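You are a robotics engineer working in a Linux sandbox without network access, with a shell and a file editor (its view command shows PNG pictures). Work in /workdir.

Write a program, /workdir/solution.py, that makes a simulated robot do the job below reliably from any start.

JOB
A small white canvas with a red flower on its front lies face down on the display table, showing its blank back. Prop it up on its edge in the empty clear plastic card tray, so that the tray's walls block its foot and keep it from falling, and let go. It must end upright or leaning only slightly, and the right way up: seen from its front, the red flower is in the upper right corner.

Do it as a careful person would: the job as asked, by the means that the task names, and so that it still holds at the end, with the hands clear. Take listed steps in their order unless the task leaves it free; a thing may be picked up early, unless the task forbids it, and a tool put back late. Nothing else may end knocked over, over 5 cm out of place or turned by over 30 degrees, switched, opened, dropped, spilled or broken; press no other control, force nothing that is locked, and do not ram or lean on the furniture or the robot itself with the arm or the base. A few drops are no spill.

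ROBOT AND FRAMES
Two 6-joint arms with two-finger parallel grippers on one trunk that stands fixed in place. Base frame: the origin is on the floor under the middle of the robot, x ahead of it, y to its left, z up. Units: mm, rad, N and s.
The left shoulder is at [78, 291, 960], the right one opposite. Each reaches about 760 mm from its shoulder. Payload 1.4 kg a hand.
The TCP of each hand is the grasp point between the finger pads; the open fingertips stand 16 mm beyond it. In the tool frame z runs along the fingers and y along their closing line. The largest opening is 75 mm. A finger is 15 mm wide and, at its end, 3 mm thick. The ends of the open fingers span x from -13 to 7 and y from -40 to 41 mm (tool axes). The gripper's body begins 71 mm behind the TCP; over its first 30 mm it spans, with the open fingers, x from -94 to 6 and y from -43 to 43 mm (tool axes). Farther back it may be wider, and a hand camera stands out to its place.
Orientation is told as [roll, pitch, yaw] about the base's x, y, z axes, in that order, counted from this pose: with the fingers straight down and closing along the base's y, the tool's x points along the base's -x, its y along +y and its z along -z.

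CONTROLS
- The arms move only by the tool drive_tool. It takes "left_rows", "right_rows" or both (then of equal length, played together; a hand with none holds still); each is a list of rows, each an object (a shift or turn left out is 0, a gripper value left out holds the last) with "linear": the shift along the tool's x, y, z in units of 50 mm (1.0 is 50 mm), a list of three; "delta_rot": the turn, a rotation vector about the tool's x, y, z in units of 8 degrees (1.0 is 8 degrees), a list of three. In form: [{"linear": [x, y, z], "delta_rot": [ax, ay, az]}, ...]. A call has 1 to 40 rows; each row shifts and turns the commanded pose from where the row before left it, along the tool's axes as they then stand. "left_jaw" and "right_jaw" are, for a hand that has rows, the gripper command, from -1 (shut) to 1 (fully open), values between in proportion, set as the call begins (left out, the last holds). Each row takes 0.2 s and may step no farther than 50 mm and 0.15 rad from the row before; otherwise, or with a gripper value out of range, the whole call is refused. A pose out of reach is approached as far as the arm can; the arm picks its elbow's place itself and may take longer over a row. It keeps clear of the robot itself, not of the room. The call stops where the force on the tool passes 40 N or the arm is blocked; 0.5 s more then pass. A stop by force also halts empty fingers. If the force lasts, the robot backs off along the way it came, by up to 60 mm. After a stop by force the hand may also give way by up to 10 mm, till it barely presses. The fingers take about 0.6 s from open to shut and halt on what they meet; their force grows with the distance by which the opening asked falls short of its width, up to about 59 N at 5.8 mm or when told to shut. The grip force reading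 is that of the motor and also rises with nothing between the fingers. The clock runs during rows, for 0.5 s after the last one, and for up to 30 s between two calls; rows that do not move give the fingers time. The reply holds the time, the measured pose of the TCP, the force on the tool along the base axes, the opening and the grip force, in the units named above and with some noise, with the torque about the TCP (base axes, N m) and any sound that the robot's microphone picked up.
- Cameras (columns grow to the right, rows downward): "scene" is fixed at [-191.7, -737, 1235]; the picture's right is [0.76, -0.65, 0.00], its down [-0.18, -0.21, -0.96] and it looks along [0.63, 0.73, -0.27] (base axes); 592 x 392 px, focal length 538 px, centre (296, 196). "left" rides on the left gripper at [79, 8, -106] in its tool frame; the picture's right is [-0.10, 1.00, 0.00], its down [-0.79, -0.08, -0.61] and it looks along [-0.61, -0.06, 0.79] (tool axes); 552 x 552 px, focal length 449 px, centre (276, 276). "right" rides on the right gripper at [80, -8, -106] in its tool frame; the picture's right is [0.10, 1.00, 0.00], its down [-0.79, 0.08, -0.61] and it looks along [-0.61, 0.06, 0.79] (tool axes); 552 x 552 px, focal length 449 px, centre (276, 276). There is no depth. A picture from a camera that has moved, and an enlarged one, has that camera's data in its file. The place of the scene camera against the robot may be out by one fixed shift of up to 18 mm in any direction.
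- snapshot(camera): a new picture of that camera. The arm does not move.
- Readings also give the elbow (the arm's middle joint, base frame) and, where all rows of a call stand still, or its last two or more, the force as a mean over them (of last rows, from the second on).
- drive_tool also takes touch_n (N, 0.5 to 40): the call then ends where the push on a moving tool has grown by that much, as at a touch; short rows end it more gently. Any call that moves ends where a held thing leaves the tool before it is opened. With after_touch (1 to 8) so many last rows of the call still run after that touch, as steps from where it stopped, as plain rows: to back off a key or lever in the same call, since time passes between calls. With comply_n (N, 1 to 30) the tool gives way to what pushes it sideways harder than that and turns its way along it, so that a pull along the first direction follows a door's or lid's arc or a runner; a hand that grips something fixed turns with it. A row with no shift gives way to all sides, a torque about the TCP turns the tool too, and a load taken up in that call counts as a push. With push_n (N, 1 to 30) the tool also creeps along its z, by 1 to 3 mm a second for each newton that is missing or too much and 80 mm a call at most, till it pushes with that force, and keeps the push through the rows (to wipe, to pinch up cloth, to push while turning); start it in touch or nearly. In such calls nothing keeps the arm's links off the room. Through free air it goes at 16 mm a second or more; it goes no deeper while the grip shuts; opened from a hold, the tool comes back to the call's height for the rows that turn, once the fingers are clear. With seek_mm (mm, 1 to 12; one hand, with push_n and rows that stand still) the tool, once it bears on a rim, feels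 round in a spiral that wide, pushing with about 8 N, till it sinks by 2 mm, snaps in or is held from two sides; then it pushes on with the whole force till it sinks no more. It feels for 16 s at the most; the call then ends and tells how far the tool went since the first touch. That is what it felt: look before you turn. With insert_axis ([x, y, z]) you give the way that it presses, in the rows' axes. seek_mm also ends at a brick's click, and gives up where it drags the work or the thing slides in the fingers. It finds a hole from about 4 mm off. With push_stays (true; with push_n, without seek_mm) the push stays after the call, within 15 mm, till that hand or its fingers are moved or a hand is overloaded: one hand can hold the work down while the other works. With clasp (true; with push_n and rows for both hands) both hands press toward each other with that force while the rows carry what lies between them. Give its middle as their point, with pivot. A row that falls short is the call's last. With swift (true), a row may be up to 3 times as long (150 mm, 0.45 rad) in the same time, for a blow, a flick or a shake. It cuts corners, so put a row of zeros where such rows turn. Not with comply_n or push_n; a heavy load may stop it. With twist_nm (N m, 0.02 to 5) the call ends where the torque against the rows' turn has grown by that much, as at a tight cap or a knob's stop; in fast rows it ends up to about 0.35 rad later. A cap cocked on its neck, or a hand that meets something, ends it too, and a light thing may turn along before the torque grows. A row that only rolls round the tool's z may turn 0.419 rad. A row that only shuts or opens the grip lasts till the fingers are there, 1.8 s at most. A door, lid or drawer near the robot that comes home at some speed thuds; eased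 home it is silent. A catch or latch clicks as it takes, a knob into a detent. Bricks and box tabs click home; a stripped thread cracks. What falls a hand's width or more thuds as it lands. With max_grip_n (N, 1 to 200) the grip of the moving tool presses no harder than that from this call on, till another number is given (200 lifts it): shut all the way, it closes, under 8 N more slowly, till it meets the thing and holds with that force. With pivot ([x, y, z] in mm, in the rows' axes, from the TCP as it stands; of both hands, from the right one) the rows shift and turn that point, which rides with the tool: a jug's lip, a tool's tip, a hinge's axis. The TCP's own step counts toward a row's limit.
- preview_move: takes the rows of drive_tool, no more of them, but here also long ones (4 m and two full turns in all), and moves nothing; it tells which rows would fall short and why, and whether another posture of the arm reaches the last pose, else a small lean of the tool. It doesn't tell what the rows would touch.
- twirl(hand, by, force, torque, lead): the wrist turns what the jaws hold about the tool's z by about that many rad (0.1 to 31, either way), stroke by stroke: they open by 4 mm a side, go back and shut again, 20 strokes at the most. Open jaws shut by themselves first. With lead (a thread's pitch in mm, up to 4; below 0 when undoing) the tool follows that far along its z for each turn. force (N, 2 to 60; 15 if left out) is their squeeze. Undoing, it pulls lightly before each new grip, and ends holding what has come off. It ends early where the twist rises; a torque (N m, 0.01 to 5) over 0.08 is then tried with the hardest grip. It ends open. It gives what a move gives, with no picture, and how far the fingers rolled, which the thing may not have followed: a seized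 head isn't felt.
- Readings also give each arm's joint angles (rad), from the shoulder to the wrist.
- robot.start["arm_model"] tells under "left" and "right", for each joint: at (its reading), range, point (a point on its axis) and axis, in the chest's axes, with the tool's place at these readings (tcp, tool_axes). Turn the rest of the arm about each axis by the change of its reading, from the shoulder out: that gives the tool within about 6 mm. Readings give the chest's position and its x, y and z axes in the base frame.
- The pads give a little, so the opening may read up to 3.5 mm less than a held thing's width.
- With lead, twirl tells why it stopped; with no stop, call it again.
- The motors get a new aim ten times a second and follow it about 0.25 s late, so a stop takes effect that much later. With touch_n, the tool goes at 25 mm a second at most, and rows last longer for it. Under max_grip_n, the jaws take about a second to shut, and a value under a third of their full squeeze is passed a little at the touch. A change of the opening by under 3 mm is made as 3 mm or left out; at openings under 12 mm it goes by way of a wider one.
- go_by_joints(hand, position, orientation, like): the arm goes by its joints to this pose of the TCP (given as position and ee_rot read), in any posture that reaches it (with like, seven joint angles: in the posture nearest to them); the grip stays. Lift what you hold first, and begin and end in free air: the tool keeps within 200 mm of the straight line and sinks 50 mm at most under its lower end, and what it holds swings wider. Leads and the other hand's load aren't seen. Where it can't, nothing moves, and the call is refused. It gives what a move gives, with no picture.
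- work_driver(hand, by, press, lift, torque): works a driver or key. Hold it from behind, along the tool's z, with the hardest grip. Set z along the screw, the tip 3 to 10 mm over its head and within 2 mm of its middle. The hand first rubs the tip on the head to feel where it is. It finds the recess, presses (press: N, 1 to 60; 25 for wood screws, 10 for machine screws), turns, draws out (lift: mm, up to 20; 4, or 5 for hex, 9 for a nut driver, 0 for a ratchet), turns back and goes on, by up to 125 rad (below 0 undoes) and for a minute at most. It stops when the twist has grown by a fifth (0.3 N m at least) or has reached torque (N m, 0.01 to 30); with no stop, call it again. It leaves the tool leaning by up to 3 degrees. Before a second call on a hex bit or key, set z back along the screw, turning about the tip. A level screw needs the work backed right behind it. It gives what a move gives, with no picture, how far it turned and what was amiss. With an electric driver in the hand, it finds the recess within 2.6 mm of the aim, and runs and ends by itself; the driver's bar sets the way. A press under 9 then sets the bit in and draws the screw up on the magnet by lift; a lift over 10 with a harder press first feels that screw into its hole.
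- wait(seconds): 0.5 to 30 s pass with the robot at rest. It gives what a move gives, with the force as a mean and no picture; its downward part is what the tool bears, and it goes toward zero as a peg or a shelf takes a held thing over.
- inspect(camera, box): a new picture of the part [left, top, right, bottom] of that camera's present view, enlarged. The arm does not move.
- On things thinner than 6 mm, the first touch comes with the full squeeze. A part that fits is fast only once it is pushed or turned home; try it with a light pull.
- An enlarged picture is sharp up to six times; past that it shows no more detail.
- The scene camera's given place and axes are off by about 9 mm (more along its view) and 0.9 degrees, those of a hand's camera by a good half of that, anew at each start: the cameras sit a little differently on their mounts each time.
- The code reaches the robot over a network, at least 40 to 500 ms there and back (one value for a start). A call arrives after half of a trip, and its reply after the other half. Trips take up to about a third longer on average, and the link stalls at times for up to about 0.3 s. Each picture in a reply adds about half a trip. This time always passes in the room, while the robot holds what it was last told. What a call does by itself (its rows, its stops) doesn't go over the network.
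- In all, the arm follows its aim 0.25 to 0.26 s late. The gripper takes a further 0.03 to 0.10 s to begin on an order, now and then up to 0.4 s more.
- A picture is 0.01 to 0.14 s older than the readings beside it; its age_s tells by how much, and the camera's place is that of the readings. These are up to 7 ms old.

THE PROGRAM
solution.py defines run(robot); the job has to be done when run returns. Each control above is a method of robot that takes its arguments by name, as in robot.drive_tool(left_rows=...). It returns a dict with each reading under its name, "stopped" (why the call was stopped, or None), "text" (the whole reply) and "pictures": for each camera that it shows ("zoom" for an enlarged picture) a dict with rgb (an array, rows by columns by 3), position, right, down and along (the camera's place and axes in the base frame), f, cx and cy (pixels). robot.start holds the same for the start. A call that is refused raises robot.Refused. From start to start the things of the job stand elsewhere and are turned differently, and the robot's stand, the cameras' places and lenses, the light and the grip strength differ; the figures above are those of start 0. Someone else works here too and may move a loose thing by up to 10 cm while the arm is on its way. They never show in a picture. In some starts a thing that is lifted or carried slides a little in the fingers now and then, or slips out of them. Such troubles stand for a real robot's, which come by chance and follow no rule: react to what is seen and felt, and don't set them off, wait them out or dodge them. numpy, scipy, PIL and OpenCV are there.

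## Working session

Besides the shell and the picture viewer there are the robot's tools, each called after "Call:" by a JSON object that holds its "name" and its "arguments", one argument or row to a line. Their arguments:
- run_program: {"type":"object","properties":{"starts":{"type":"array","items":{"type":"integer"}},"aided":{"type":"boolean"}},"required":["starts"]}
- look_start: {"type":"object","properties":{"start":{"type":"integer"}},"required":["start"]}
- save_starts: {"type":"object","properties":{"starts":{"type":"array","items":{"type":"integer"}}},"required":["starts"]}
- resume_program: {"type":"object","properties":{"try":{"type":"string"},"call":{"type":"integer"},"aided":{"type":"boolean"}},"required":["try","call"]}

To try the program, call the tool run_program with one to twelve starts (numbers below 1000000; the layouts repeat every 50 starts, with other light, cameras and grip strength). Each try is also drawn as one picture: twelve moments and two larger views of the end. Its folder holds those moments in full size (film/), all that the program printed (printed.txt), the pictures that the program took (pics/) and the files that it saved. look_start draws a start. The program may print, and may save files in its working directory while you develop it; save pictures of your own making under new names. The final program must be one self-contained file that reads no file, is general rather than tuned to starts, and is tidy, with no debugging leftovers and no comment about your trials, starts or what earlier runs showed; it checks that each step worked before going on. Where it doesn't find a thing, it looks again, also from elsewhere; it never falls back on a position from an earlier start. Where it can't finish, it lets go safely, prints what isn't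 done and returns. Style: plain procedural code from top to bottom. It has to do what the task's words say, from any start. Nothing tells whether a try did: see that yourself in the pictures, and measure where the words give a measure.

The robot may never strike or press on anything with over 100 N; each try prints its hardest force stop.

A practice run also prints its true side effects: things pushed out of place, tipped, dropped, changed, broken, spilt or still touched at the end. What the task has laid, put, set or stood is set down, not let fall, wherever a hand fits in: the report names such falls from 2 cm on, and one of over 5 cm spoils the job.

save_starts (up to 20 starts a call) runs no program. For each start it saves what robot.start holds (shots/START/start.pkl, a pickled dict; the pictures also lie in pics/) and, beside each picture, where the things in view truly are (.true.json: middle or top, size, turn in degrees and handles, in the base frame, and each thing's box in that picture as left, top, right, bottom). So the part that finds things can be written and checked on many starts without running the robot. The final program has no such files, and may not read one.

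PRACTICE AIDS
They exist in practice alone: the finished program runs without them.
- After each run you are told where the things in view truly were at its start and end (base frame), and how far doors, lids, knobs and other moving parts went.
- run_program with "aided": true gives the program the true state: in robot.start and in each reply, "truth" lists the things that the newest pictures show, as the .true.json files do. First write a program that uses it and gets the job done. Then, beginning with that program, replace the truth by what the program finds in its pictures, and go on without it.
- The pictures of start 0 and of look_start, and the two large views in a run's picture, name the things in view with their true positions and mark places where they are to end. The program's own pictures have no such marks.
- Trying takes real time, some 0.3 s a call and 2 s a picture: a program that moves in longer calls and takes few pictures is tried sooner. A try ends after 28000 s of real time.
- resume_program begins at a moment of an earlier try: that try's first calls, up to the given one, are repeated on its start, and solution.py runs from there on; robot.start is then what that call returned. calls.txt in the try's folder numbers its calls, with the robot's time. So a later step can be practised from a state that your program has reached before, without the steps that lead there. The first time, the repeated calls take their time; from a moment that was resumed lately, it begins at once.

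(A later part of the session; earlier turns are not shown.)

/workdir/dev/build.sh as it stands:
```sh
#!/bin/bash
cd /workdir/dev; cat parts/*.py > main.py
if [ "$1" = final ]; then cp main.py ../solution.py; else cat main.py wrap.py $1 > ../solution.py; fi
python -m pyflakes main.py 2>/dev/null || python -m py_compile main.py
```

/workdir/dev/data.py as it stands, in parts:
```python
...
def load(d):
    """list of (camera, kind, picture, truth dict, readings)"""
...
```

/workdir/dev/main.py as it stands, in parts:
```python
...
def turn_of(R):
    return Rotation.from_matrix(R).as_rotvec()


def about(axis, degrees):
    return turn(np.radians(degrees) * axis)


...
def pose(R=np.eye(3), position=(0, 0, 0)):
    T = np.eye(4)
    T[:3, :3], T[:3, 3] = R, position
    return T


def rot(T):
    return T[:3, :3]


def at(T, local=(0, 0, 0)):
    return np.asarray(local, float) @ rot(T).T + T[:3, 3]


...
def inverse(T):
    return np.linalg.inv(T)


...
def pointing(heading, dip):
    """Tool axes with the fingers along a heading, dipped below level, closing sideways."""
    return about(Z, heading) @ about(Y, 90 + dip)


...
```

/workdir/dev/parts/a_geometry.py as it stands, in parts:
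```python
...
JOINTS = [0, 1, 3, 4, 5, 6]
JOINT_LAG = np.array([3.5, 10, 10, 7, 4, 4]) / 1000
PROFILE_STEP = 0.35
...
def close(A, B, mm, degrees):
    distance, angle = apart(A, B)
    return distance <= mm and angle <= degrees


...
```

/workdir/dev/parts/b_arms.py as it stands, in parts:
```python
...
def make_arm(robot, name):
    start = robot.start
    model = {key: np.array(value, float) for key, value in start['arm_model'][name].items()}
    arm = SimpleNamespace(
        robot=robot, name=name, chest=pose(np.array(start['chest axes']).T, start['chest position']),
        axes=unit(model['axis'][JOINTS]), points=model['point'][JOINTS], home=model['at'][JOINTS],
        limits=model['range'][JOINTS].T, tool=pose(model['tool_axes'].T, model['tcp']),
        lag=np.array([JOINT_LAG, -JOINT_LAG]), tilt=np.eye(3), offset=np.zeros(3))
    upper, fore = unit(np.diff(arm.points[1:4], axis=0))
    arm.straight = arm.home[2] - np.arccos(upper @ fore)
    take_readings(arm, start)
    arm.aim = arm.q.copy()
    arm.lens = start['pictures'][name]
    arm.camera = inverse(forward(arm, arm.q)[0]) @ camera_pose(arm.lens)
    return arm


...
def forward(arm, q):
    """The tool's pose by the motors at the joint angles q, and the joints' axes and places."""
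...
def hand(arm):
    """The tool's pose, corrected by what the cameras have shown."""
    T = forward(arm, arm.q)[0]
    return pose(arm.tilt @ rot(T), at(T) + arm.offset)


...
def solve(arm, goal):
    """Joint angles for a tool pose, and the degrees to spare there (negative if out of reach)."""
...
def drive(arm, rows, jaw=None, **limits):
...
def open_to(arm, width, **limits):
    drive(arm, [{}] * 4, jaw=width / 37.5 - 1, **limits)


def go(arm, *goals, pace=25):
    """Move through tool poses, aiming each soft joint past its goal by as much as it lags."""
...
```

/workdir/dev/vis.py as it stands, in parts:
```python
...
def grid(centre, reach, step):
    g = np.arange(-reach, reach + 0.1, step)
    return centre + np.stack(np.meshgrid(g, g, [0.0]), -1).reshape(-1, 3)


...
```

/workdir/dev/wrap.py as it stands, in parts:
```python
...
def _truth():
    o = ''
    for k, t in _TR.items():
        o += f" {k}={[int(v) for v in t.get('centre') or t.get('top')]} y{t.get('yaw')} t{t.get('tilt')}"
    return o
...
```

View /tmp/a.png

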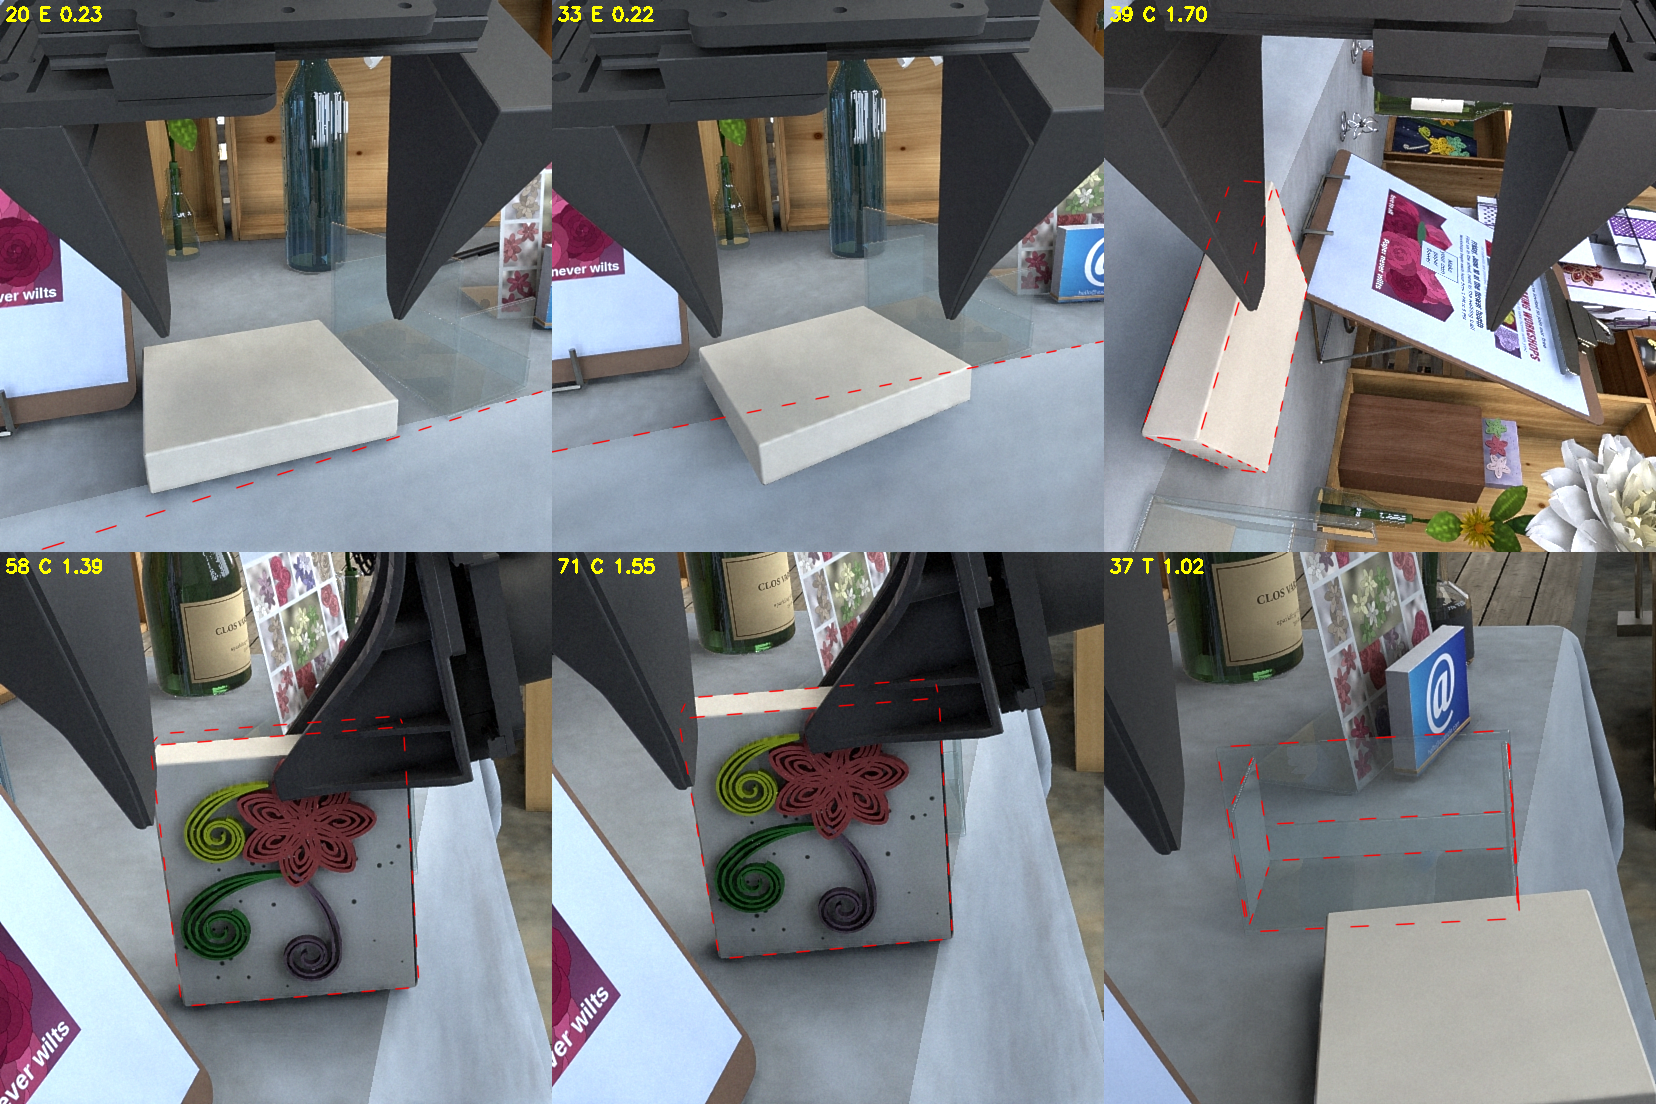

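```bash
cd /workdir/dev && cat > x1.py <<'E'

def _run(robot):
    rng=np.random.default_rng(1)
    left, right = make_arm(robot, 'left'), make_arm(robot, 'right')
    D=[]
    def raw(arm,aim,n=1,still=1):
        path=[forward(arm,a)[0] for a in np.linspace(arm.aim,aim,n+1)]
        steps=[inverse(A)@B for A,B in zip(path,path[1:])]
        rows=[{'linear': (at(s) / 50).tolist(), 'delta_rot': (turn_of(rot(s)) / np.radians(8)).tolist()} for s in steps]
        q0,a0=arm.q,arm.aim
        drive(arm,rows+[{}]*still); arm.aim=aim
        D.append((arm.name,n,a0,q0,aim,arm.q))
    for arm,P in ((right,pose(pointing(0,25),[560,-60,950])),(right,pose(pointing(10,0)@about(Z,-90),[470,80,800])),(right,pose(pointing(0,25),[690,-40,960]))):
        c=solve(arm,P)[0]; raw(arm,c,20); raw(arm,c,1)
        for k in range(3):
            for s in (1,-1):
                for i in range(6): raw(arm,arm.aim+s*np.array([3,7,7,7,4,4])/1000*[1,1,-1,1,1,1]*(1+k),1+k)
        for k in range(12): raw(arm,c+rng.uniform(-.06,.06,6),int(rng.integers(2,7)))
    _pk.dump(D,open('D.pkl','wb'))
E
./build.sh x1.py
```

```text
(no output)
```

Call:
{"name": "run_program", "arguments": {
  "starts": [1]
}}

```text
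start 1: the program ran to its end; ended at 205 s after 150 calls; force stops 0; side effects: none; picture: runs/013_start1/film.png
truly, at the start (base frame, mm): red flower canvas middle [593.0, 81.0, 752.0], turned 180.0 degrees; right card tray top [608.0, -35.0, 742.0], turned 9.0 degrees; black loop flower middle [614.0, -313.0, 836.0], turned -89.0 degrees; contact card bundle middle [611.0, -189.0, 773.0], turned -104.0 degrees; right acrylic card tray middle [608.0, -35.0, 785.0], turned 9.0 degrees; picture sign middle [664.0, -202.0, 826.0], turned -104.0 degrees; business card stand middle [611.0, -189.0, 760.0], turned -104.0 degrees; workshop flyer pad middle [693.0, 252.0, 887.0], turned -95.0 degrees; clipboard middle [697.0, 252.0, 889.0], turned -95.0 degrees; small clear bottle middle [634.0, -338.0, 789.0], turned -90.0 degrees
truly, at the end (base frame, mm): red flower canvas middle [598.0, 80.0, 752.0], turned 178.0 degrees; right card tray top [608.0, -35.0, 742.0], turned 9.0 degrees; white dahlia bouquet middle [838.0, -36.0, 988.0], turned -89.0 degrees; ribbed blue vase middle [850.0, -56.0, 863.0], turned -90.0 degrees; picture sign middle [664.0, -202.0, 826.0], turned -104.0 degrees; right acrylic card tray middle [608.0, -35.0, 785.0], turned 9.0 degrees; mixed rose bunch middle [773.0, -316.0, 955.0], turned -90.0 degrees; contact card bundle middle [611.0, -189.0, 773.0], turned -104.0 degrees; black loop flower middle [614.0, -313.0, 836.0], turned -89.0 degrees; business card stand middle [611.0, -189.0, 760.0], turned -104.0 degrees; yellow daisy sprig middle [948.0, 105.0, 897.0], turned -89.0 degrees; black pen middle [802.0, -225.0, 745.0], turned -72.0 degrees; gold-necked bottle middle [776.0, -336.0, 869.0], turned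 -90.0 degrees; clipboard clip middle [738.0, 249.0, 1015.0], turned to -1.1 degrees (shut -3.0, open 25.0); clipboard middle [697.0, 252.0, 889.0], turned -95.0 degrees; workshop flyer pad middle [693.0, 252.0, 887.0], turned -95.0 degrees
truly, parts that move: clipboard clip turns from -3 (shut) to 25 (open) degrees: -1.1 at the start, -1.1 to -1.1 on the way, -1.1 at the end
```

```bash
cd /workdir/dev && python - <<'E'
import pickle,numpy as np
import matplotlib; matplotlib.use('Agg'); import matplotlib.pyplot as plt
D=pickle.load(open('../runs/013_start1/D.pkl','rb'))
f,ax=plt.subplots(3,6,figsize=(18,9))
for b in range(3):
    d=D[50*b:50*b+50]; A=np.array([x[4] for x in d]); Q=np.array([x[5] for x in d]); A0=np.array([x[2] for x in d])
    for j in range(6):
        ax[b,j].plot((A[:38,j]-A[0,j])*1000,(A-Q)[:38,j]*1000,'.-',lw=.6)
        up=(A-A0)[38:,j]>0
        ax[b,j].scatter((A-A0)[38:,j]*1000,(A-Q)[38:,j]*1000,c=np.where(up,'r','g'),s=14); ax[b,j].grid(); ax[b,j].set_title(f'J{j+1} q={Q[0,j]:.2f}')
plt.tight_layout(); plt.savefig('/tmp/a.png',dpi=85)
E
```

```text
Traceback (most recent call last):
  File "<stdin>", line 2, in <module>
ModuleNotFoundError: No module named 'matplotlib'
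```

View /tmp/a.png

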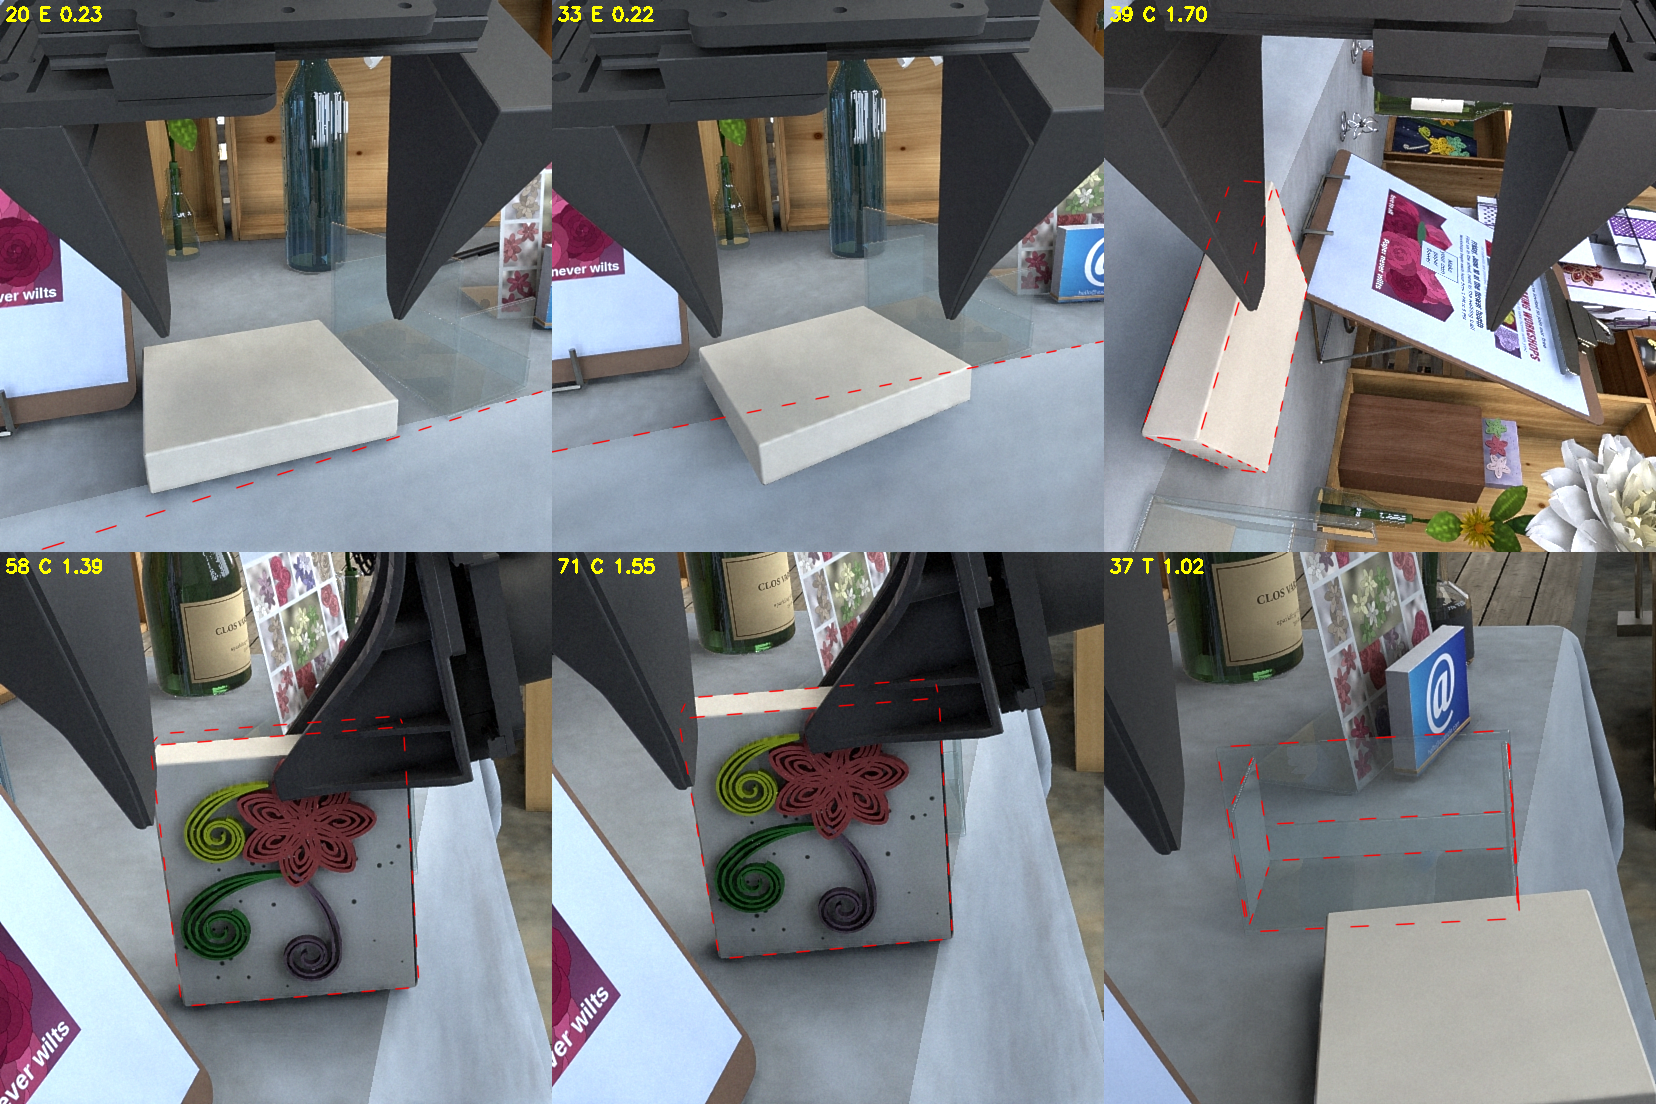

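```bash
cd /workdir/dev && python - <<'E'
import pickle,numpy as np
D=pickle.load(open('../runs/013_start1/D.pkl','rb'))
for b in range(3):
    d=D[50*b:50*b+50]; A=np.array([x[4] for x in d]); Q=np.array([x[5] for x in d]); A0=np.array([x[2] for x in d]); Q0=np.array([x[3] for x in d])
    print('posture',Q[0])
    for j in range(6):
        o=np.round((A-Q)[:,j]*1000).astype(int); m=np.round((Q-Q0)[:,j]*1000).astype(int)
        f=lambda a:' '.join(f'{v:3d}' for v in a)
        print(f'J{j+1}',f(o[:2]),'|',' |'.join(f(o[2+6*i:8+6*i]) for i in range(6)))
        k=np.argsort(m[38:]); print('     ',' '.join(f'{a}:{c}' for a,c in zip(m[38:][k],o[38:][k])))
E
```

```text
posture [ 0.579  0.463  1.73  -0.115  2.086  0.279]
J1  -1  -1 |  -2   1   1   0   1   1 |  0  -2  -3  -6  -5  -5 | -1   2   1   0   2   1 | -3  -5 -10  -5  -2  -3 |  1   3   3   5   3   5 |  0  -4  -4  -4  -5  -5
      -81:-6 -35:-5 -21:-3 -10:-3 -10:-10 -2:-1 -2:1 26:3 27:-1 38:4 49:-1 63:1
J2  17  17 |  14  16  12  18  12  12 |  7   0  -7 -14 -19 -17 | -5   9  16  12  14  11 | -3 -14 -14 -12 -10 -14 |  5  16  14  18  16  18 | -3 -15 -16 -12 -16 -19
      -40:-11 -30:-13 -23:-13 -12:-6 -3:-12 -3:-10 0:19 5:10 5:12 12:11 19:12 23:12
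J3   0   0 |  -7 -14 -14 -19 -10 -15 | -5   2   9  11  18  14 | -1 -12 -10 -14 -12  -9 |  5   7   9   7   9   7 |-14 -15 -14 -14 -12 -17 |  4   5   7  11  11  14
      -79:-5 -23:-11 -20:-9 -17:-6 -16:-8 -4:-4 2:5 2:-2 6:0 42:4 66:14 70:-2
J4 -16 -16 |  -7   0   5  10   2  10 |  2  -5 -14  -4 -11 -11 | -4   2   2   7   7   7 | -2  -7 -10 -10 -14  -7 |  7   9   7   9   0  11 | -9  -2  -5 -12 -11 -11
      -97:-18 -80:-9 -79:-10 -76:-6 -9:-8 14:4 14:-3 36:0 36:6 40:9 60:-1 83:12
J5   3   3 |   4   8   1   4   4   6 |  2  -2  -6  -6  -7  -4 |  3   5   5   4   7   8 |  0  -7  -9  -5   1  -4 |  3  10  10  11   9   9 | -3  -5  -6  -2  -6  -5
      -44:-3 -30:-6 -30:-5 -24:-4 -13:0 -10:0 2:-4 17:7 18:4 30:0 44:1 61:6
J6 -10 -10 |  -6  -2   0   2   1   3 | -1  -5  -7  -6 -10  -7 |  1   4   7   6   7   5 | -2  -1  -2  -5  -7  -3 |  3   9   5   8   6   8 | -3   1  -6  -5  -5  -5
      -73:-9 -59:-6 -16:-4 -11:-4 -10:-4 -3:0 3:0 5:-5 35:0 40:6 51:8 80:3
posture [ 1.026  1.302  1.618 -1.346  2.419 -1.564]
J1   1   1 |   4   3  -1   1   2   1 |  0  -3  -2  -4  -3  -3 | -2   2   3   4   1   0 | -2  -7  -9 -10  -4  -3 |  1   1   0   0   0   2 | -1  -3  -4  -6  -8  -8
      -92:-5 -84:-4 -84:-5 -6:-7 0:3 7:3 25:2 28:3 37:0 54:-1 68:-3 91:4
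J2  15  15 |  15  10  10  15  12  15 |  8   1  -4  -9 -13  -8 |  5  15  15  12  13  20 |  6  -8 -15  -9  -9 -16 |  5  20  17  15  15  17 | -4 -11 -16 -11 -11  -8
      -33:-14 -19:-13 -11:-9 -5:-18 -5:-15 0:10 0:-8 2:5 9:14 12:14 15:15 24:14
J3  -9  -9 | -12  -2  -7 -14  -6 -11 | -4   1   1  -4   3   0 | -5  -9  -4  -9  -4 -16 | -4   1   8   1   0   9 | -9 -13 -16  -9  -9 -14 |  0   3   8   5   7  -2
      -51:-2 -47:-12 -44:-16 -38:-14 -19:-12 -16:-10 1:-14 2:10 17:0 33:-1 65:0 86:3
J4  -9  -9 |  -1   3   8  10   8  -2 | -6 -13  -9 -16 -11 -18 | -6  -1  -7   7   1   7 | -9 -13 -18 -16  -4  -8 | -4  -2  14   1   1   5 |-13 -16 -16 -14 -13 -11
      -68:-15 -53:-2 -38:-3 -16:-7 -3:-8 4:-9 7:5 10:2 14:-2 45:8 58:6 65:1
J5   4   4 |   8   2   2   4   0   2 | -2  -4  -1  -4  -6  -6 |  0   8   4   8   2   7 |  0  -8 -14 -11  -4  -6 |  4   2   5   5   3  10 | -4  -4  -2  -7  -8  -8
      -98:-6 -76:-3 -61:-3 -45:-6 -22:-13 2:5 21:1 21:3 22:-2 52:6 57:1 77:3
J6  -7  -7 |  -5  -1   3  -2   2  -2 | -5  -9  -2  -6  -5  -9 | -3  -3  -1   7   3  -1 | -7  -7  -6  -7  -3  -4 | -4  -1   4  -1   0   4 | -7  -6  -4  -2  -6  -5
      -58:-7 -58:-8 -42:-1 -38:-1 -37:-3 7:6 25:3 26:3 42:6 49:7 51:5 53:-1
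posture [0.485 1.014 0.826 0.236 2.007 0.211]
J1  -3  -3 |  -2  -1   2   2   3   4 |  1   2   1  -2  -4  -3 | -1   2   3   3   4   3 |  1  -4  -3  -3  -2  -1 |  2   1   5   3   2   2 | -2  -6  -4  -4  -3  -3
      -111:-4 -108:3 -40:-1 -20:-2 -10:-5 0:-2 19:0 35:4 36:1 37:0 43:4 58:2
J2  -3  -3 |   4  11  14  21  28  18 | 11   2  -5 -10 -15 -20 | -6   8  13  20  15  20 |  2 -10 -19 -17 -17 -22 | -1  11   9   6  18  18 | -6 -20 -12 -17 -17 -29
      -37:-18 -28:-14 -28:-8 -18:-17 -3:-19 -2:0 -1:3 4:-2 4:6 7:-3 14:16 17:9
J3 -44 -44 | -10 -17 -16 -23 -30 -14 | -5   9  16  12   2   7 | -7 -12   0 -16  -9 -14 |  2   3   9   4  -2  16 | -3  -4   5   9 -14 -16 | -7   3  -5  -2  14  30
      -117:8 -84:-18 -31:5 -9:-6 -7:8 -4:-1 5:-7 7:-5 26:12 48:-8 76:6 78:4
J4  26  26 |   2   9   2  12  16   4 | -5 -12 -17 -14  -9 -10 |  5   9  -3  14   6   7 | -3  -1 -12  -7  -7 -12 |  2   0   0  -3  13  13 |  2  -8   0  -5 -14 -26
      -57:-10 -50:-1 -42:-8 -32:-3 -19:-8 -4:1 4:-10 12:3 35:-1 36:-7 47:-10 58:7
J5  -3  -3 |   1   5   7   1   6   7 |  3  -1   2  -2   3  -1 |  7   8   7   8   9   6 | -2  -4  -2  -5  -2   2 |  5   2   8   6   3   4 | -2  -7  -2  -5  -2  -3
      -65:0 -59:-6 -28:0 -23:-2 -17:1 -3:-2 0:1 12:7 33:6 35:1 44:2 64:3
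J6   6   6 |  -1   3   0   4   8   0 | -2  -4  -7  -7  -6  -6 |  2   6   4   6   6   3 | -1  -4  -5  -8  -7  -3 |  4   4   3   3   8   5 | -4  -7  -4  -5  -3  -6
      -81:-7 -66:-4 -31:-4 -19:-9 -11:-6 5:5 7:4 11:4 45:4 46:5 56:5 77:10
```

```bash
cd /workdir/dev && cat > x2.py <<'E'

def _run(robot):
    print(list(robot.start), list(robot.start.get('pictures',{})))
    r=robot.start
    R=Rotation.from_euler('xyz',r['right_ee_rot']).as_matrix()@np.diag([-1.,1,-1])
    robot.inspect(camera='left',box=[120,60,420,360]); robot.snapshot(camera='right')
    for i in range(10):
        r=robot.drive_tool(right_rows=[{'linear':(R.T@[0,0,5]/50).tolist()}]*2)
        print(r['right_position'],r['right_width'],r['right_gripper_force'],r['stopped'],_truth().split(' T=')[0])
        if i in(3,6): robot.inspect(camera='left',box=[120,60,420,360])
        if r['stopped']: break
    robot.inspect(camera='left',box=[120,60,420,360])
E
./build.sh x2.py
```

```text
(no output)
```

Call:
{"name": "resume_program", "arguments": {
  "try": "012_start1",
  "call": 79,
  "aided": true
}}

```text
start 1: the program ran to its end; ended at 145 s after 15 calls; force stops 0; side effects: canvas red flower is still touched; picture: runs/014_start1/film.png
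truly, at the start (base frame, mm): red flower canvas middle [593.0, 81.0, 752.0], turned 180.0 degrees; right card tray top [608.0, -35.0, 742.0], turned 9.0 degrees; black loop flower middle [614.0, -313.0, 836.0], turned -89.0 degrees; contact card bundle middle [611.0, -189.0, 773.0], turned -104.0 degrees; right acrylic card tray middle [608.0, -35.0, 785.0], turned 9.0 degrees; picture sign middle [664.0, -202.0, 826.0], turned -104.0 degrees; business card stand middle [611.0, -189.0, 760.0], turned -104.0 degrees; workshop flyer pad middle [693.0, 252.0, 887.0], turned -95.0 degrees; clipboard middle [697.0, 252.0, 889.0], turned -95.0 degrees; small clear bottle middle [634.0, -338.0, 789.0], turned -90.0 degrees
truly, at the end (base frame, mm): red flower canvas middle [584.0, 62.0, 871.0], turned -169.0 degrees; right card tray top [611.0, -41.0, 742.0], turned 10.0 degrees; workshop flyer pad middle [688.0, 253.0, 883.0], turned -95.0 degrees; right acrylic card tray middle [611.0, -41.0, 785.0], turned 10.0 degrees; clipboard middle [691.0, 253.0, 885.0], turned -95.0 degrees; clipboard clip middle [740.0, 248.0, 1007.0], turned to -0.9 degrees (shut -3.0, open 25.0); wire easel middle [709.0, 251.0, 834.0], turned -95.0 degrees; wire flower middle [630.0, 419.0, 762.0], turned -90.0 degrees; picture sign middle [664.0, -202.0, 826.0], turned -104.0 degrees; contact card bundle middle [611.0, -189.0, 773.0], turned -104.0 degrees; business card stand middle [611.0, -189.0, 760.0], turned -104.0 degrees; white dahlia bouquet middle [838.0, -36.0, 988.0], turned -90.0 degrees; wire flower middle [580.0, 516.0, 771.0], turned -102.0 degrees; ribbed blue vase middle [850.0, -56.0, 863.0], turned -90.0 degrees; black loop flower middle [614.0, -313.0, 836.0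], turned -89.0 degrees; teal flower card middle [849.0, 431.0, 867.0], turned -90.0 degrees
truly, parts that move: clipboard clip turns from -3 (shut) to 25 (open) degrees: -1.1 at the start, -1.1 to -0.9 on the way, -0.9 at the end
['stopped', 'text', 'time', 'left_position', 'left_ee_rot', 'left_wrist_force', 'left_mean force', 'left_wrist_torque', 'left_width', 'left_gripper_force', 'left_joint angles', 'left_elbow', 'right_position', 'right_ee_rot', 'right_wrist_force', 'right_mean force', 'right_wrist_torque', 'right_width', 'right_gripper_force', 'right_joint angles', 'right_elbow', "right joints allow a turn about the tool's z of", 'chest position', 'chest axes', 'truth', 'pictures', 'arm_model'] []
[564.2, 64.5, 851.4] 24.4 30.5 None  C=[596, 65, 802] y-168.0 t1
[563.4, 61.6, 858.8] 24.4 30.9 None  C=[593, 63, 810] y-168.0 t1
[565.2, 64.0, 871.8] 24.4 31.1 None  C=[585, 63, 805] y-169.0 t5
[563.9, 62.0, 878.8] 24.4 30.3 None  C=[583, 61, 812] y-169.0 t5
[564.7, 62.7, 889.3] 24.4 31.1 None  C=[584, 62, 823] y-169.0 t5
[563.4, 61.8, 898.6] 24.4 30.9 None  C=[583, 61, 832] y-169.0 t5
[564.4, 62.5, 908.1] 24.4 30.7 None  C=[584, 62, 842] y-169.0 t5
[564.2, 62.6, 918.8] 24.4 30.9 None  C=[584, 62, 852] y-169.0 t5
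[565.0, 63.8, 928.1] 24.4 30.6 None  C=[585, 63, 861] y-169.0 t5
[564.1, 63.0, 938.0] 24.4 30.5 None  C=[584, 62, 871] y-169.0 t5
```

```bash
cd /workdir; ls runs/014_start1/pics; python - <<'E'
import cv2,numpy as np,glob
fs=sorted(glob.glob('runs/014_start1/pics/*.png'))
fs=[f for f in fs if '/000_' not in f][-5:]
print(fs)
ims=[np.clip(cv2.imread(f)[::-1,::-1]*1.4,0,255).astype(np.uint8) for f in fs]
cv2.imwrite('/tmp/a.png',np.hstack([ims[0],ims[1],ims[2]]))
E
```

```text
101_zoom.json
101_zoom.png
102_right.json
102_right.png
108_zoom.json
108_zoom.png
112_zoom.json
112_zoom.png
117_zoom.json
117_zoom.png
['runs/014_start1/pics/101_zoom.png', 'runs/014_start1/pics/102_right.png', 'runs/014_start1/pics/108_zoom.png', 'runs/014_start1/pics/112_zoom.png', 'runs/014_start1/pics/117_zoom.png']
```

View /tmp/a.png

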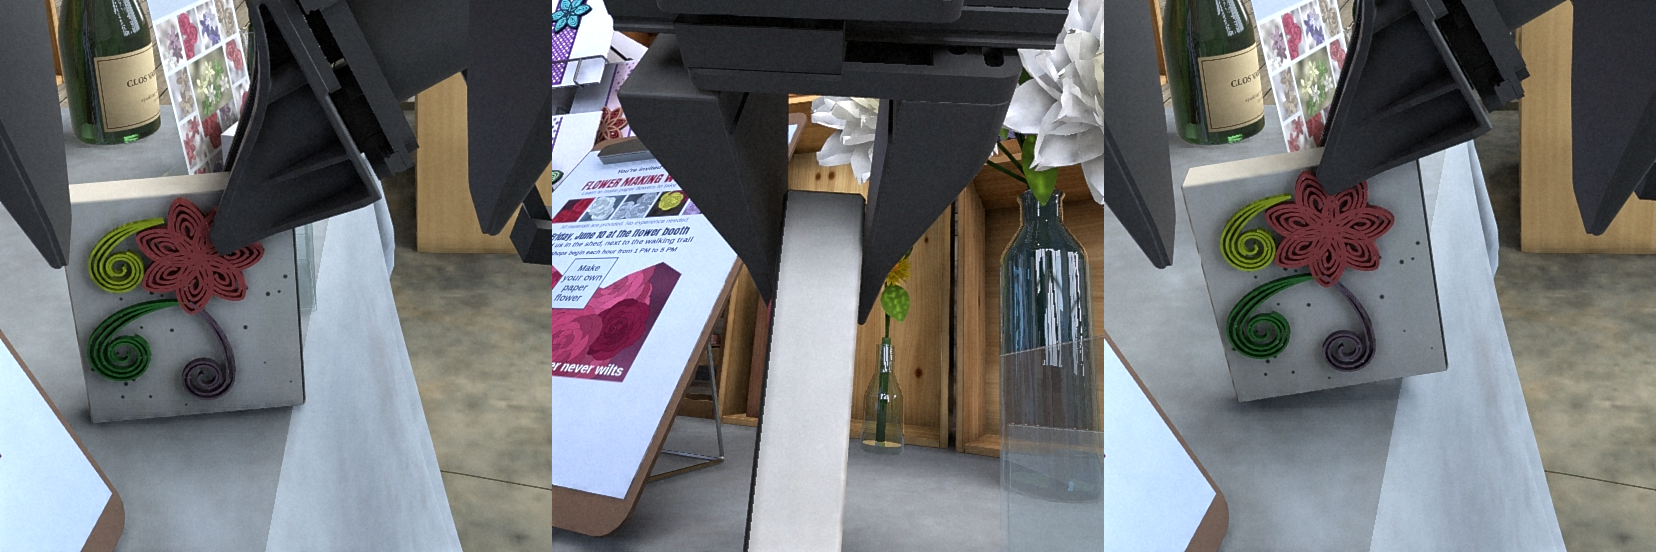

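```bash
cd /workdir/dev && cat > x2.py <<'E'

def _run(robot):
    r=robot.start
    R=Rotation.from_euler('xyz',r['right_ee_rot']).as_matrix()@np.diag([-1.,1,-1])
    robot.drive_tool(right_rows=[{}]*6,right_jaw=-1,max_grip_n=200)
    for i in range(8):
        r=robot.drive_tool(right_rows=[{'linear':(R.T@[0,0,5]/50).tolist()}]*2)
        print(r['right_position'],r['right_width'],r['right_gripper_force'],r['stopped'],_truth().split(' T=')[0])
        if r['stopped']: break
E
./build.sh x2.py
```

```text
(no output)
```

Call:
{"name": "resume_program", "arguments": {
  "try": "012_start1",
  "call": 79,
  "aided": true
}}

```text
start 1: the program ran to its end; ended at 143 s after 9 calls; force stops 0; side effects: canvas red flower is still touched; picture: runs/015_start1/film.png
truly, at the start (base frame, mm): red flower canvas middle [593.0, 81.0, 752.0], turned 180.0 degrees; right card tray top [608.0, -35.0, 742.0], turned 9.0 degrees; black loop flower middle [614.0, -313.0, 836.0], turned -89.0 degrees; contact card bundle middle [611.0, -189.0, 773.0], turned -104.0 degrees; right acrylic card tray middle [608.0, -35.0, 785.0], turned 9.0 degrees; picture sign middle [664.0, -202.0, 826.0], turned -104.0 degrees; business card stand middle [611.0, -189.0, 760.0], turned -104.0 degrees; workshop flyer pad middle [693.0, 252.0, 887.0], turned -95.0 degrees; clipboard middle [697.0, 252.0, 889.0], turned -95.0 degrees; small clear bottle middle [634.0, -338.0, 789.0], turned -90.0 degrees
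truly, at the end (base frame, mm): red flower canvas middle [585.0, 63.0, 851.0], turned -168.0 degrees; right card tray top [611.0, -41.0, 742.0], turned 10.0 degrees; right acrylic card tray middle [611.0, -41.0, 785.0], turned 10.0 degrees; workshop flyer pad middle [688.0, 253.0, 883.0], turned -95.0 degrees; clipboard middle [691.0, 253.0, 885.0], turned -95.0 degrees; clipboard clip middle [740.0, 248.0, 1007.0], turned to -0.9 degrees (shut -3.0, open 25.0); wire easel middle [709.0, 251.0, 834.0], turned -95.0 degrees; wire flower middle [630.0, 419.0, 762.0], turned -90.0 degrees; contact card bundle middle [611.0, -189.0, 773.0], turned -104.0 degrees; picture sign middle [664.0, -202.0, 826.0], turned -104.0 degrees; business card stand middle [611.0, -189.0, 760.0], turned -104.0 degrees; ribbed blue vase middle [850.0, -56.0, 863.0], turned -90.0 degrees; wire flower middle [580.0, 516.0, 771.0], turned -102.0 degrees; white dahlia bouquet middle [838.0, -36.0, 988.0], turned -90.0 degrees; black loop flower middle [614.0, -313.0, 836.0], turned -89.0 degrees; teal flower card middle [849.0, 431.0, 867.0], turned -90.0 degrees
truly, parts that move: clipboard clip turns from -3 (shut) to 25 (open) degrees: -0.9 at the start, -0.9 to -0.9 on the way, -0.9 at the end
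[564.4, 62.6, 851.8] 24.4 51.9 None  C=[595, 65, 803] y-168.0 t1
[563.7, 62.6, 857.1] 24.4 52.3 None  C=[594, 64, 808] y-168.0 t2
[565.1, 62.6, 872.7] 24.4 51.8 None  C=[585, 63, 806] y-168.0 t5
[563.3, 62.6, 878.3] 24.1 50.9 None  C=[584, 61, 811] y-168.0 t6
[562.1, 62.8, 888.2] 24.1 51.1 None  C=[583, 61, 822] y-168.0 t5
[564.1, 63.1, 899.0] 24.1 51.4 None  C=[584, 62, 832] y-168.0 t5
[564.2, 63.6, 908.8] 24.1 50.8 None  C=[585, 63, 842] y-168.0 t5
[564.4, 63.6, 917.8] 24.1 51.4 None  C=[585, 63, 851] y-168.0 t5
```

```bash
cd /workdir/dev && cat > x2.py <<'E'

def _run(robot):
    r=robot.start
    R=Rotation.from_euler('xyz',r['left_ee_rot']).as_matrix()@np.diag([-1.,1,-1])
    for i in range(10):
        r=robot.drive_tool(left_rows=[{'linear':(R.T@[-2,0,0]/50).tolist()}]*2+[{}]*3)
        print(r['left_position'],r['stopped'],_truth().split(' T=')[0])
        if _TR['C']['tilt']!=90: break
E
./build.sh x2.py
```

```text
(no output)
```

Call:
{"name": "resume_program", "arguments": {
  "try": "012_start1",
  "call": 29,
  "aided": true
}}

```text
start 1: the program ran to its end; ended at 67 s after 5 calls; force stops 0; side effects: canvas red flower is still touched; picture: runs/016_start1/film.png
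truly, at the start (base frame, mm): red flower canvas middle [593.0, 81.0, 752.0], turned 180.0 degrees; right card tray top [608.0, -35.0, 742.0], turned 9.0 degrees; black loop flower middle [614.0, -313.0, 836.0], turned -89.0 degrees; contact card bundle middle [611.0, -189.0, 773.0], turned -104.0 degrees; right acrylic card tray middle [608.0, -35.0, 785.0], turned 9.0 degrees; picture sign middle [664.0, -202.0, 826.0], turned -104.0 degrees; business card stand middle [611.0, -189.0, 760.0], turned -104.0 degrees; workshop flyer pad middle [693.0, 252.0, 887.0], turned -95.0 degrees; clipboard middle [697.0, 252.0, 889.0], turned -95.0 degrees; small clear bottle middle [634.0, -338.0, 789.0], turned -90.0 degrees
truly, at the end (base frame, mm): red flower canvas middle [536.0, 64.0, 752.0], turned -161.0 degrees; right card tray top [608.0, -35.0, 742.0], turned 9.0 degrees; right acrylic card tray middle [608.0, -35.0, 785.0], turned 9.0 degrees; wire easel middle [709.0, 251.0, 834.0], turned -95.0 degrees; workshop flyer pad middle [688.0, 253.0, 883.0], turned -95.0 degrees; clipboard middle [691.0, 253.0, 885.0], turned -95.0 degrees; picture sign middle [664.0, -202.0, 826.0], turned -104.0 degrees; contact card bundle middle [611.0, -189.0, 773.0], turned -104.0 degrees; business card stand middle [611.0, -189.0, 760.0], turned -104.0 degrees; black loop flower middle [614.0, -313.0, 836.0], turned -89.0 degrees; ribbed blue vase middle [850.0, -56.0, 863.0], turned -90.0 degrees; clipboard clip middle [740.0, 248.0, 1007.0], turned to -0.9 degrees (shut -3.0, open 25.0); wire flower middle [630.0, 419.0, 762.0], turned -90.0 degrees; white dahlia bouquet middle [838.0, -36.0, 988.0], turned -90.0 degrees; slim clear vase middle [960.0, 91.0, 797.0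], turned -90.0 degrees; mixed rose bunch middle [773.0, -316.0, 955.0], turned -90.0 degrees
truly, parts that move: clipboard clip turns from -3 (shut) to 25 (open) degrees: -1.1 at the start, -1.1 to -0.9 on the way, -0.9 at the end
[611.1, 99.7, 759.9] None  C=[550, 67, 752] y-167.0 t90
[605.6, 101.4, 760.1] None  C=[546, 67, 752] y-165.0 t90
[600.8, 101.2, 760.1] None  C=[542, 66, 752] y-163.0 t90
[597.5, 100.7, 760.3] None  C=[539, 65, 752] y-162.0 t90
[593.9, 100.9, 761.2] None  C=[536, 64, 752] y-161.0 t91
```

```bash
cd /workdir/dev && cat > x2.py <<'E'

def _run(robot):
    r=robot.start
    R=Rotation.from_euler('xyz',r['left_ee_rot']).as_matrix()@np.diag([-1.,1,-1])
    row=lambda v:{'linear':(R.T@v/50).tolist()}
    for i in range(6):
        r=robot.drive_tool(left_rows=[row([-2,0,0])]*2+[{}]*2+[row([7,0,7])]*5+[{}]*8)
        print(r['left_position'],r['stopped'],_truth().split(' T=')[0])
        if _TR['C']['tilt']!=90: break
        r=robot.drive_tool(left_rows=[row([0,0,-7])]*5+[row([-7,0,0])]*5+[{}]*3)
        print('   ',r['left_position'],r['stopped'],_truth().split(' T=')[0])
E
./build.sh x2.py
```

```text
(no output)
```

Call:
{"name": "resume_program", "arguments": {
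  "try": "012_start1",
  "call": 29,
  "aided": true
}}

```text
start 1: the program ran to its end; ended at 63 s after 1 calls; force stops 0; side effects: canvas red flower on the floor; picture: runs/017_start1/film.png
truly, at the start (base frame, mm): red flower canvas middle [593.0, 81.0, 752.0], turned 180.0 degrees; right card tray top [608.0, -35.0, 742.0], turned 9.0 degrees; black loop flower middle [614.0, -313.0, 836.0], turned -89.0 degrees; contact card bundle middle [611.0, -189.0, 773.0], turned -104.0 degrees; right acrylic card tray middle [608.0, -35.0, 785.0], turned 9.0 degrees; picture sign middle [664.0, -202.0, 826.0], turned -104.0 degrees; business card stand middle [611.0, -189.0, 760.0], turned -104.0 degrees; workshop flyer pad middle [693.0, 252.0, 887.0], turned -95.0 degrees; clipboard middle [697.0, 252.0, 889.0], turned -95.0 degrees; small clear bottle middle [634.0, -338.0, 789.0], turned -90.0 degrees
truly, at the end (base frame, mm): red flower canvas middle [190.0, 233.0, 35.0], turned 144.0 degrees; right card tray top [608.0, -35.0, 742.0], turned 9.0 degrees; right acrylic card tray middle [608.0, -35.0, 785.0], turned 9.0 degrees; wire easel middle [709.0, 251.0, 834.0], turned -95.0 degrees; workshop flyer pad middle [688.0, 253.0, 883.0], turned -95.0 degrees; clipboard middle [691.0, 253.0, 885.0], turned -95.0 degrees; ribbed blue vase middle [850.0, -56.0, 863.0], turned -90.0 degrees; clipboard clip middle [740.0, 248.0, 1007.0], turned to -0.9 degrees (shut -3.0, open 25.0); contact card bundle middle [611.0, -189.0, 773.0], turned -104.0 degrees; picture sign middle [664.0, -202.0, 826.0], turned -104.0 degrees; business card stand middle [611.0, -189.0, 760.0], turned -104.0 degrees; black loop flower middle [614.0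, -313.0, 836.0], turned -89.0 degrees; slim clear vase middle [960.0, 91.0, 797.0], turned -90.0 degrees; wire flower middle [630.0, 419.0, 762.0], turned -90.0 degrees; yellow daisy sprig middle [948.0, 105.0, 897.0], turned -89.0 degrees; white dahlia bouquet middle [838.0, -36.0, 988.0], turned -90.0 degrees
truly, parts that move: clipboard clip turns from -3 (shut) to 25 (open) degrees: -0.9 at the start, -0.9 to -0.9 on the way, -0.9 at the end
[641.5, 95.9, 799.5] None  C=[190, 233, 35] y144.0 t68
```

```bash
cd /workdir/dev && python - <<'E'
s=open('parts/b_arms.py').read()
s=s.replace("lag=np.array([JOINT_LAG, -JOINT_LAG]), tilt","sag=np.zeros(6), tilt")
a=s.index('def go(')
s=s[:a]+'''def go(arm, *goals, pace=25, free=True):
    """Move through tool poses, aiming each soft joint past its goal by its friction and its sag."""
    rows, q = [], arm.q
    for goal in goals:
        wanted = solve(arm, goal)[0]
        way = np.sign(wanted - q) * (np.abs(wanted - q) > 0.2 * JOINT_LAG)
        aim = np.where(way, wanted + arm.sag + way * JOINT_LAG, arm.aim + (wanted - q))
        aim = np.clip(aim, *(arm.limits + [[0.01], [-0.01]]))
        count = 1
        while True:
            path = [forward(arm, angles)[0] for angles in np.linspace(arm.aim, aim, count + 1)]
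            steps = [inverse(A) @ B for A, B in zip(path, path[1:])]
            if all(close(step, pose(), pace, min(0.3 * pace, 8)) for step in steps):
                break
            count += 1 + count // 4
        rows += [{'linear': (at(step) / 50).tolist(), 'delta_rot': (turn_of(rot(step)) / np.radians(8)).tolist()}
                 for step in steps]
        arm.aim, q = aim, wanted
    drive(arm, rows + [{}])
    if free:
        arm.sag = np.clip(arm.sag + 0.3 * np.abs(way) * (q - arm.q), -0.03, 0.03)


def settle(arm, *goals, pace=25, within=3.0):
    """Move, then repeat the last pose till the readings agree with it."""
    go(arm, *goals, pace=pace)
    for _ in range(4):
        if close(hand(arm), goals[-1], within, 1.2):
            break
        go(arm, goals[-1], pace=pace)


'''
open('parts/b_arms.py','w').write(s)
s=open('parts/a_geometry.py').read()
s=s.replace("[3.5, 10, 10, 7, 4, 4]","[3.3, 13, 7.5, 7, 4.5, 4.5]")
open('parts/a_geometry.py','w').write(s)
E
cat > x2.py <<'E'

def _run(robot):
    left, right = make_arm(robot, 'left'), make_arm(robot, 'right')
    open_to(right,0,max_grip_n=10)
    R=pointing(0,0)@about(Z,-90)
    tip=lambda x,z,R=R: pose(R,np.array([x,-30,z])-R@[0,0,16])
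    go(right,tip(560,900),tip(560,800))
    Rd=pointing(0,20)@about(Z,-90)
    settle(right,tip(620,770,Rd)); go(right,tip(620,725,Rd),pace=5,free=False); print('top',at(hand(right),[0,0,16]))
    go(right,tip(620,770,Rd),tip(560,770))
    for z in (735,728,720,712,700,680):
        settle(right,tip(560,z)); go(right,tip(615,z),pace=6,free=False); print(z,at(hand(right),[0,0,16]))
        go(right,tip(560,z))
E
./build.sh x2.py
```

```text
(no output)
```

Call:
{"name": "run_program", "arguments": {
  "starts": [25],
  "aided": true
}}

```text
start 25: the program ran to its end; ended at 79 s after 51 calls; force stops 0; side effects: none; picture: runs/018_start25/film.png
truly, at the start (base frame, mm): red flower canvas middle [642.0, 81.0, 752.0], turned -180.0 degrees; right card tray top [751.0, -10.0, 742.0], turned 1.0 degrees
truly, at the end (base frame, mm): red flower canvas middle [642.0, 81.0, 752.0], turned -180.0 degrees; right card tray top [751.0, -10.0, 742.0], turned 1.0 degrees; right acrylic card tray middle [751.0, -10.0, 785.0], turned 1.0 degrees; contact card bundle middle [661.0, -189.0, 773.0], turned -104.0 degrees; business card stand middle [661.0, -189.0, 760.0], turned -104.0 degrees; picture sign middle [714.0, -202.0, 826.0], turned -104.0 degrees; wire easel middle [759.0, 251.0, 834.0], turned -95.0 degrees; workshop flyer pad middle [743.0, 252.0, 887.0], turned -95.0 degrees; clipboard middle [747.0, 252.0, 889.0], turned -95.0 degrees; black loop flower middle [664.0, -313.0, 836.0], turned -89.0 degrees; small clear bottle middle [684.0, -338.0, 789.0], turned -90.0 degrees; ribbed blue vase middle [900.0, -56.0, 863.0], turned -90.0 degrees; black pen middle [852.0, -225.0, 745.0], turned -72.0 degrees; wire flower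 middle [680.0, 419.0, 762.0], turned -90.0 degrees
truly, parts that move: clipboard clip turns from -3 (shut) to 25 (open) degrees: -1.1 at the start, -1.1 to -1.1 on the way, -1.1 at the end
top [562.3  36.3 780.9]
735 [581.9  13.9 791.7]
728 [579.2  16.  784.4]
720 [575.1  20.  777.4]
712 [572.8  22.  771.9]
700 [566.1  27.3 762.1]
680 [557.7  34.4 745.5]
```

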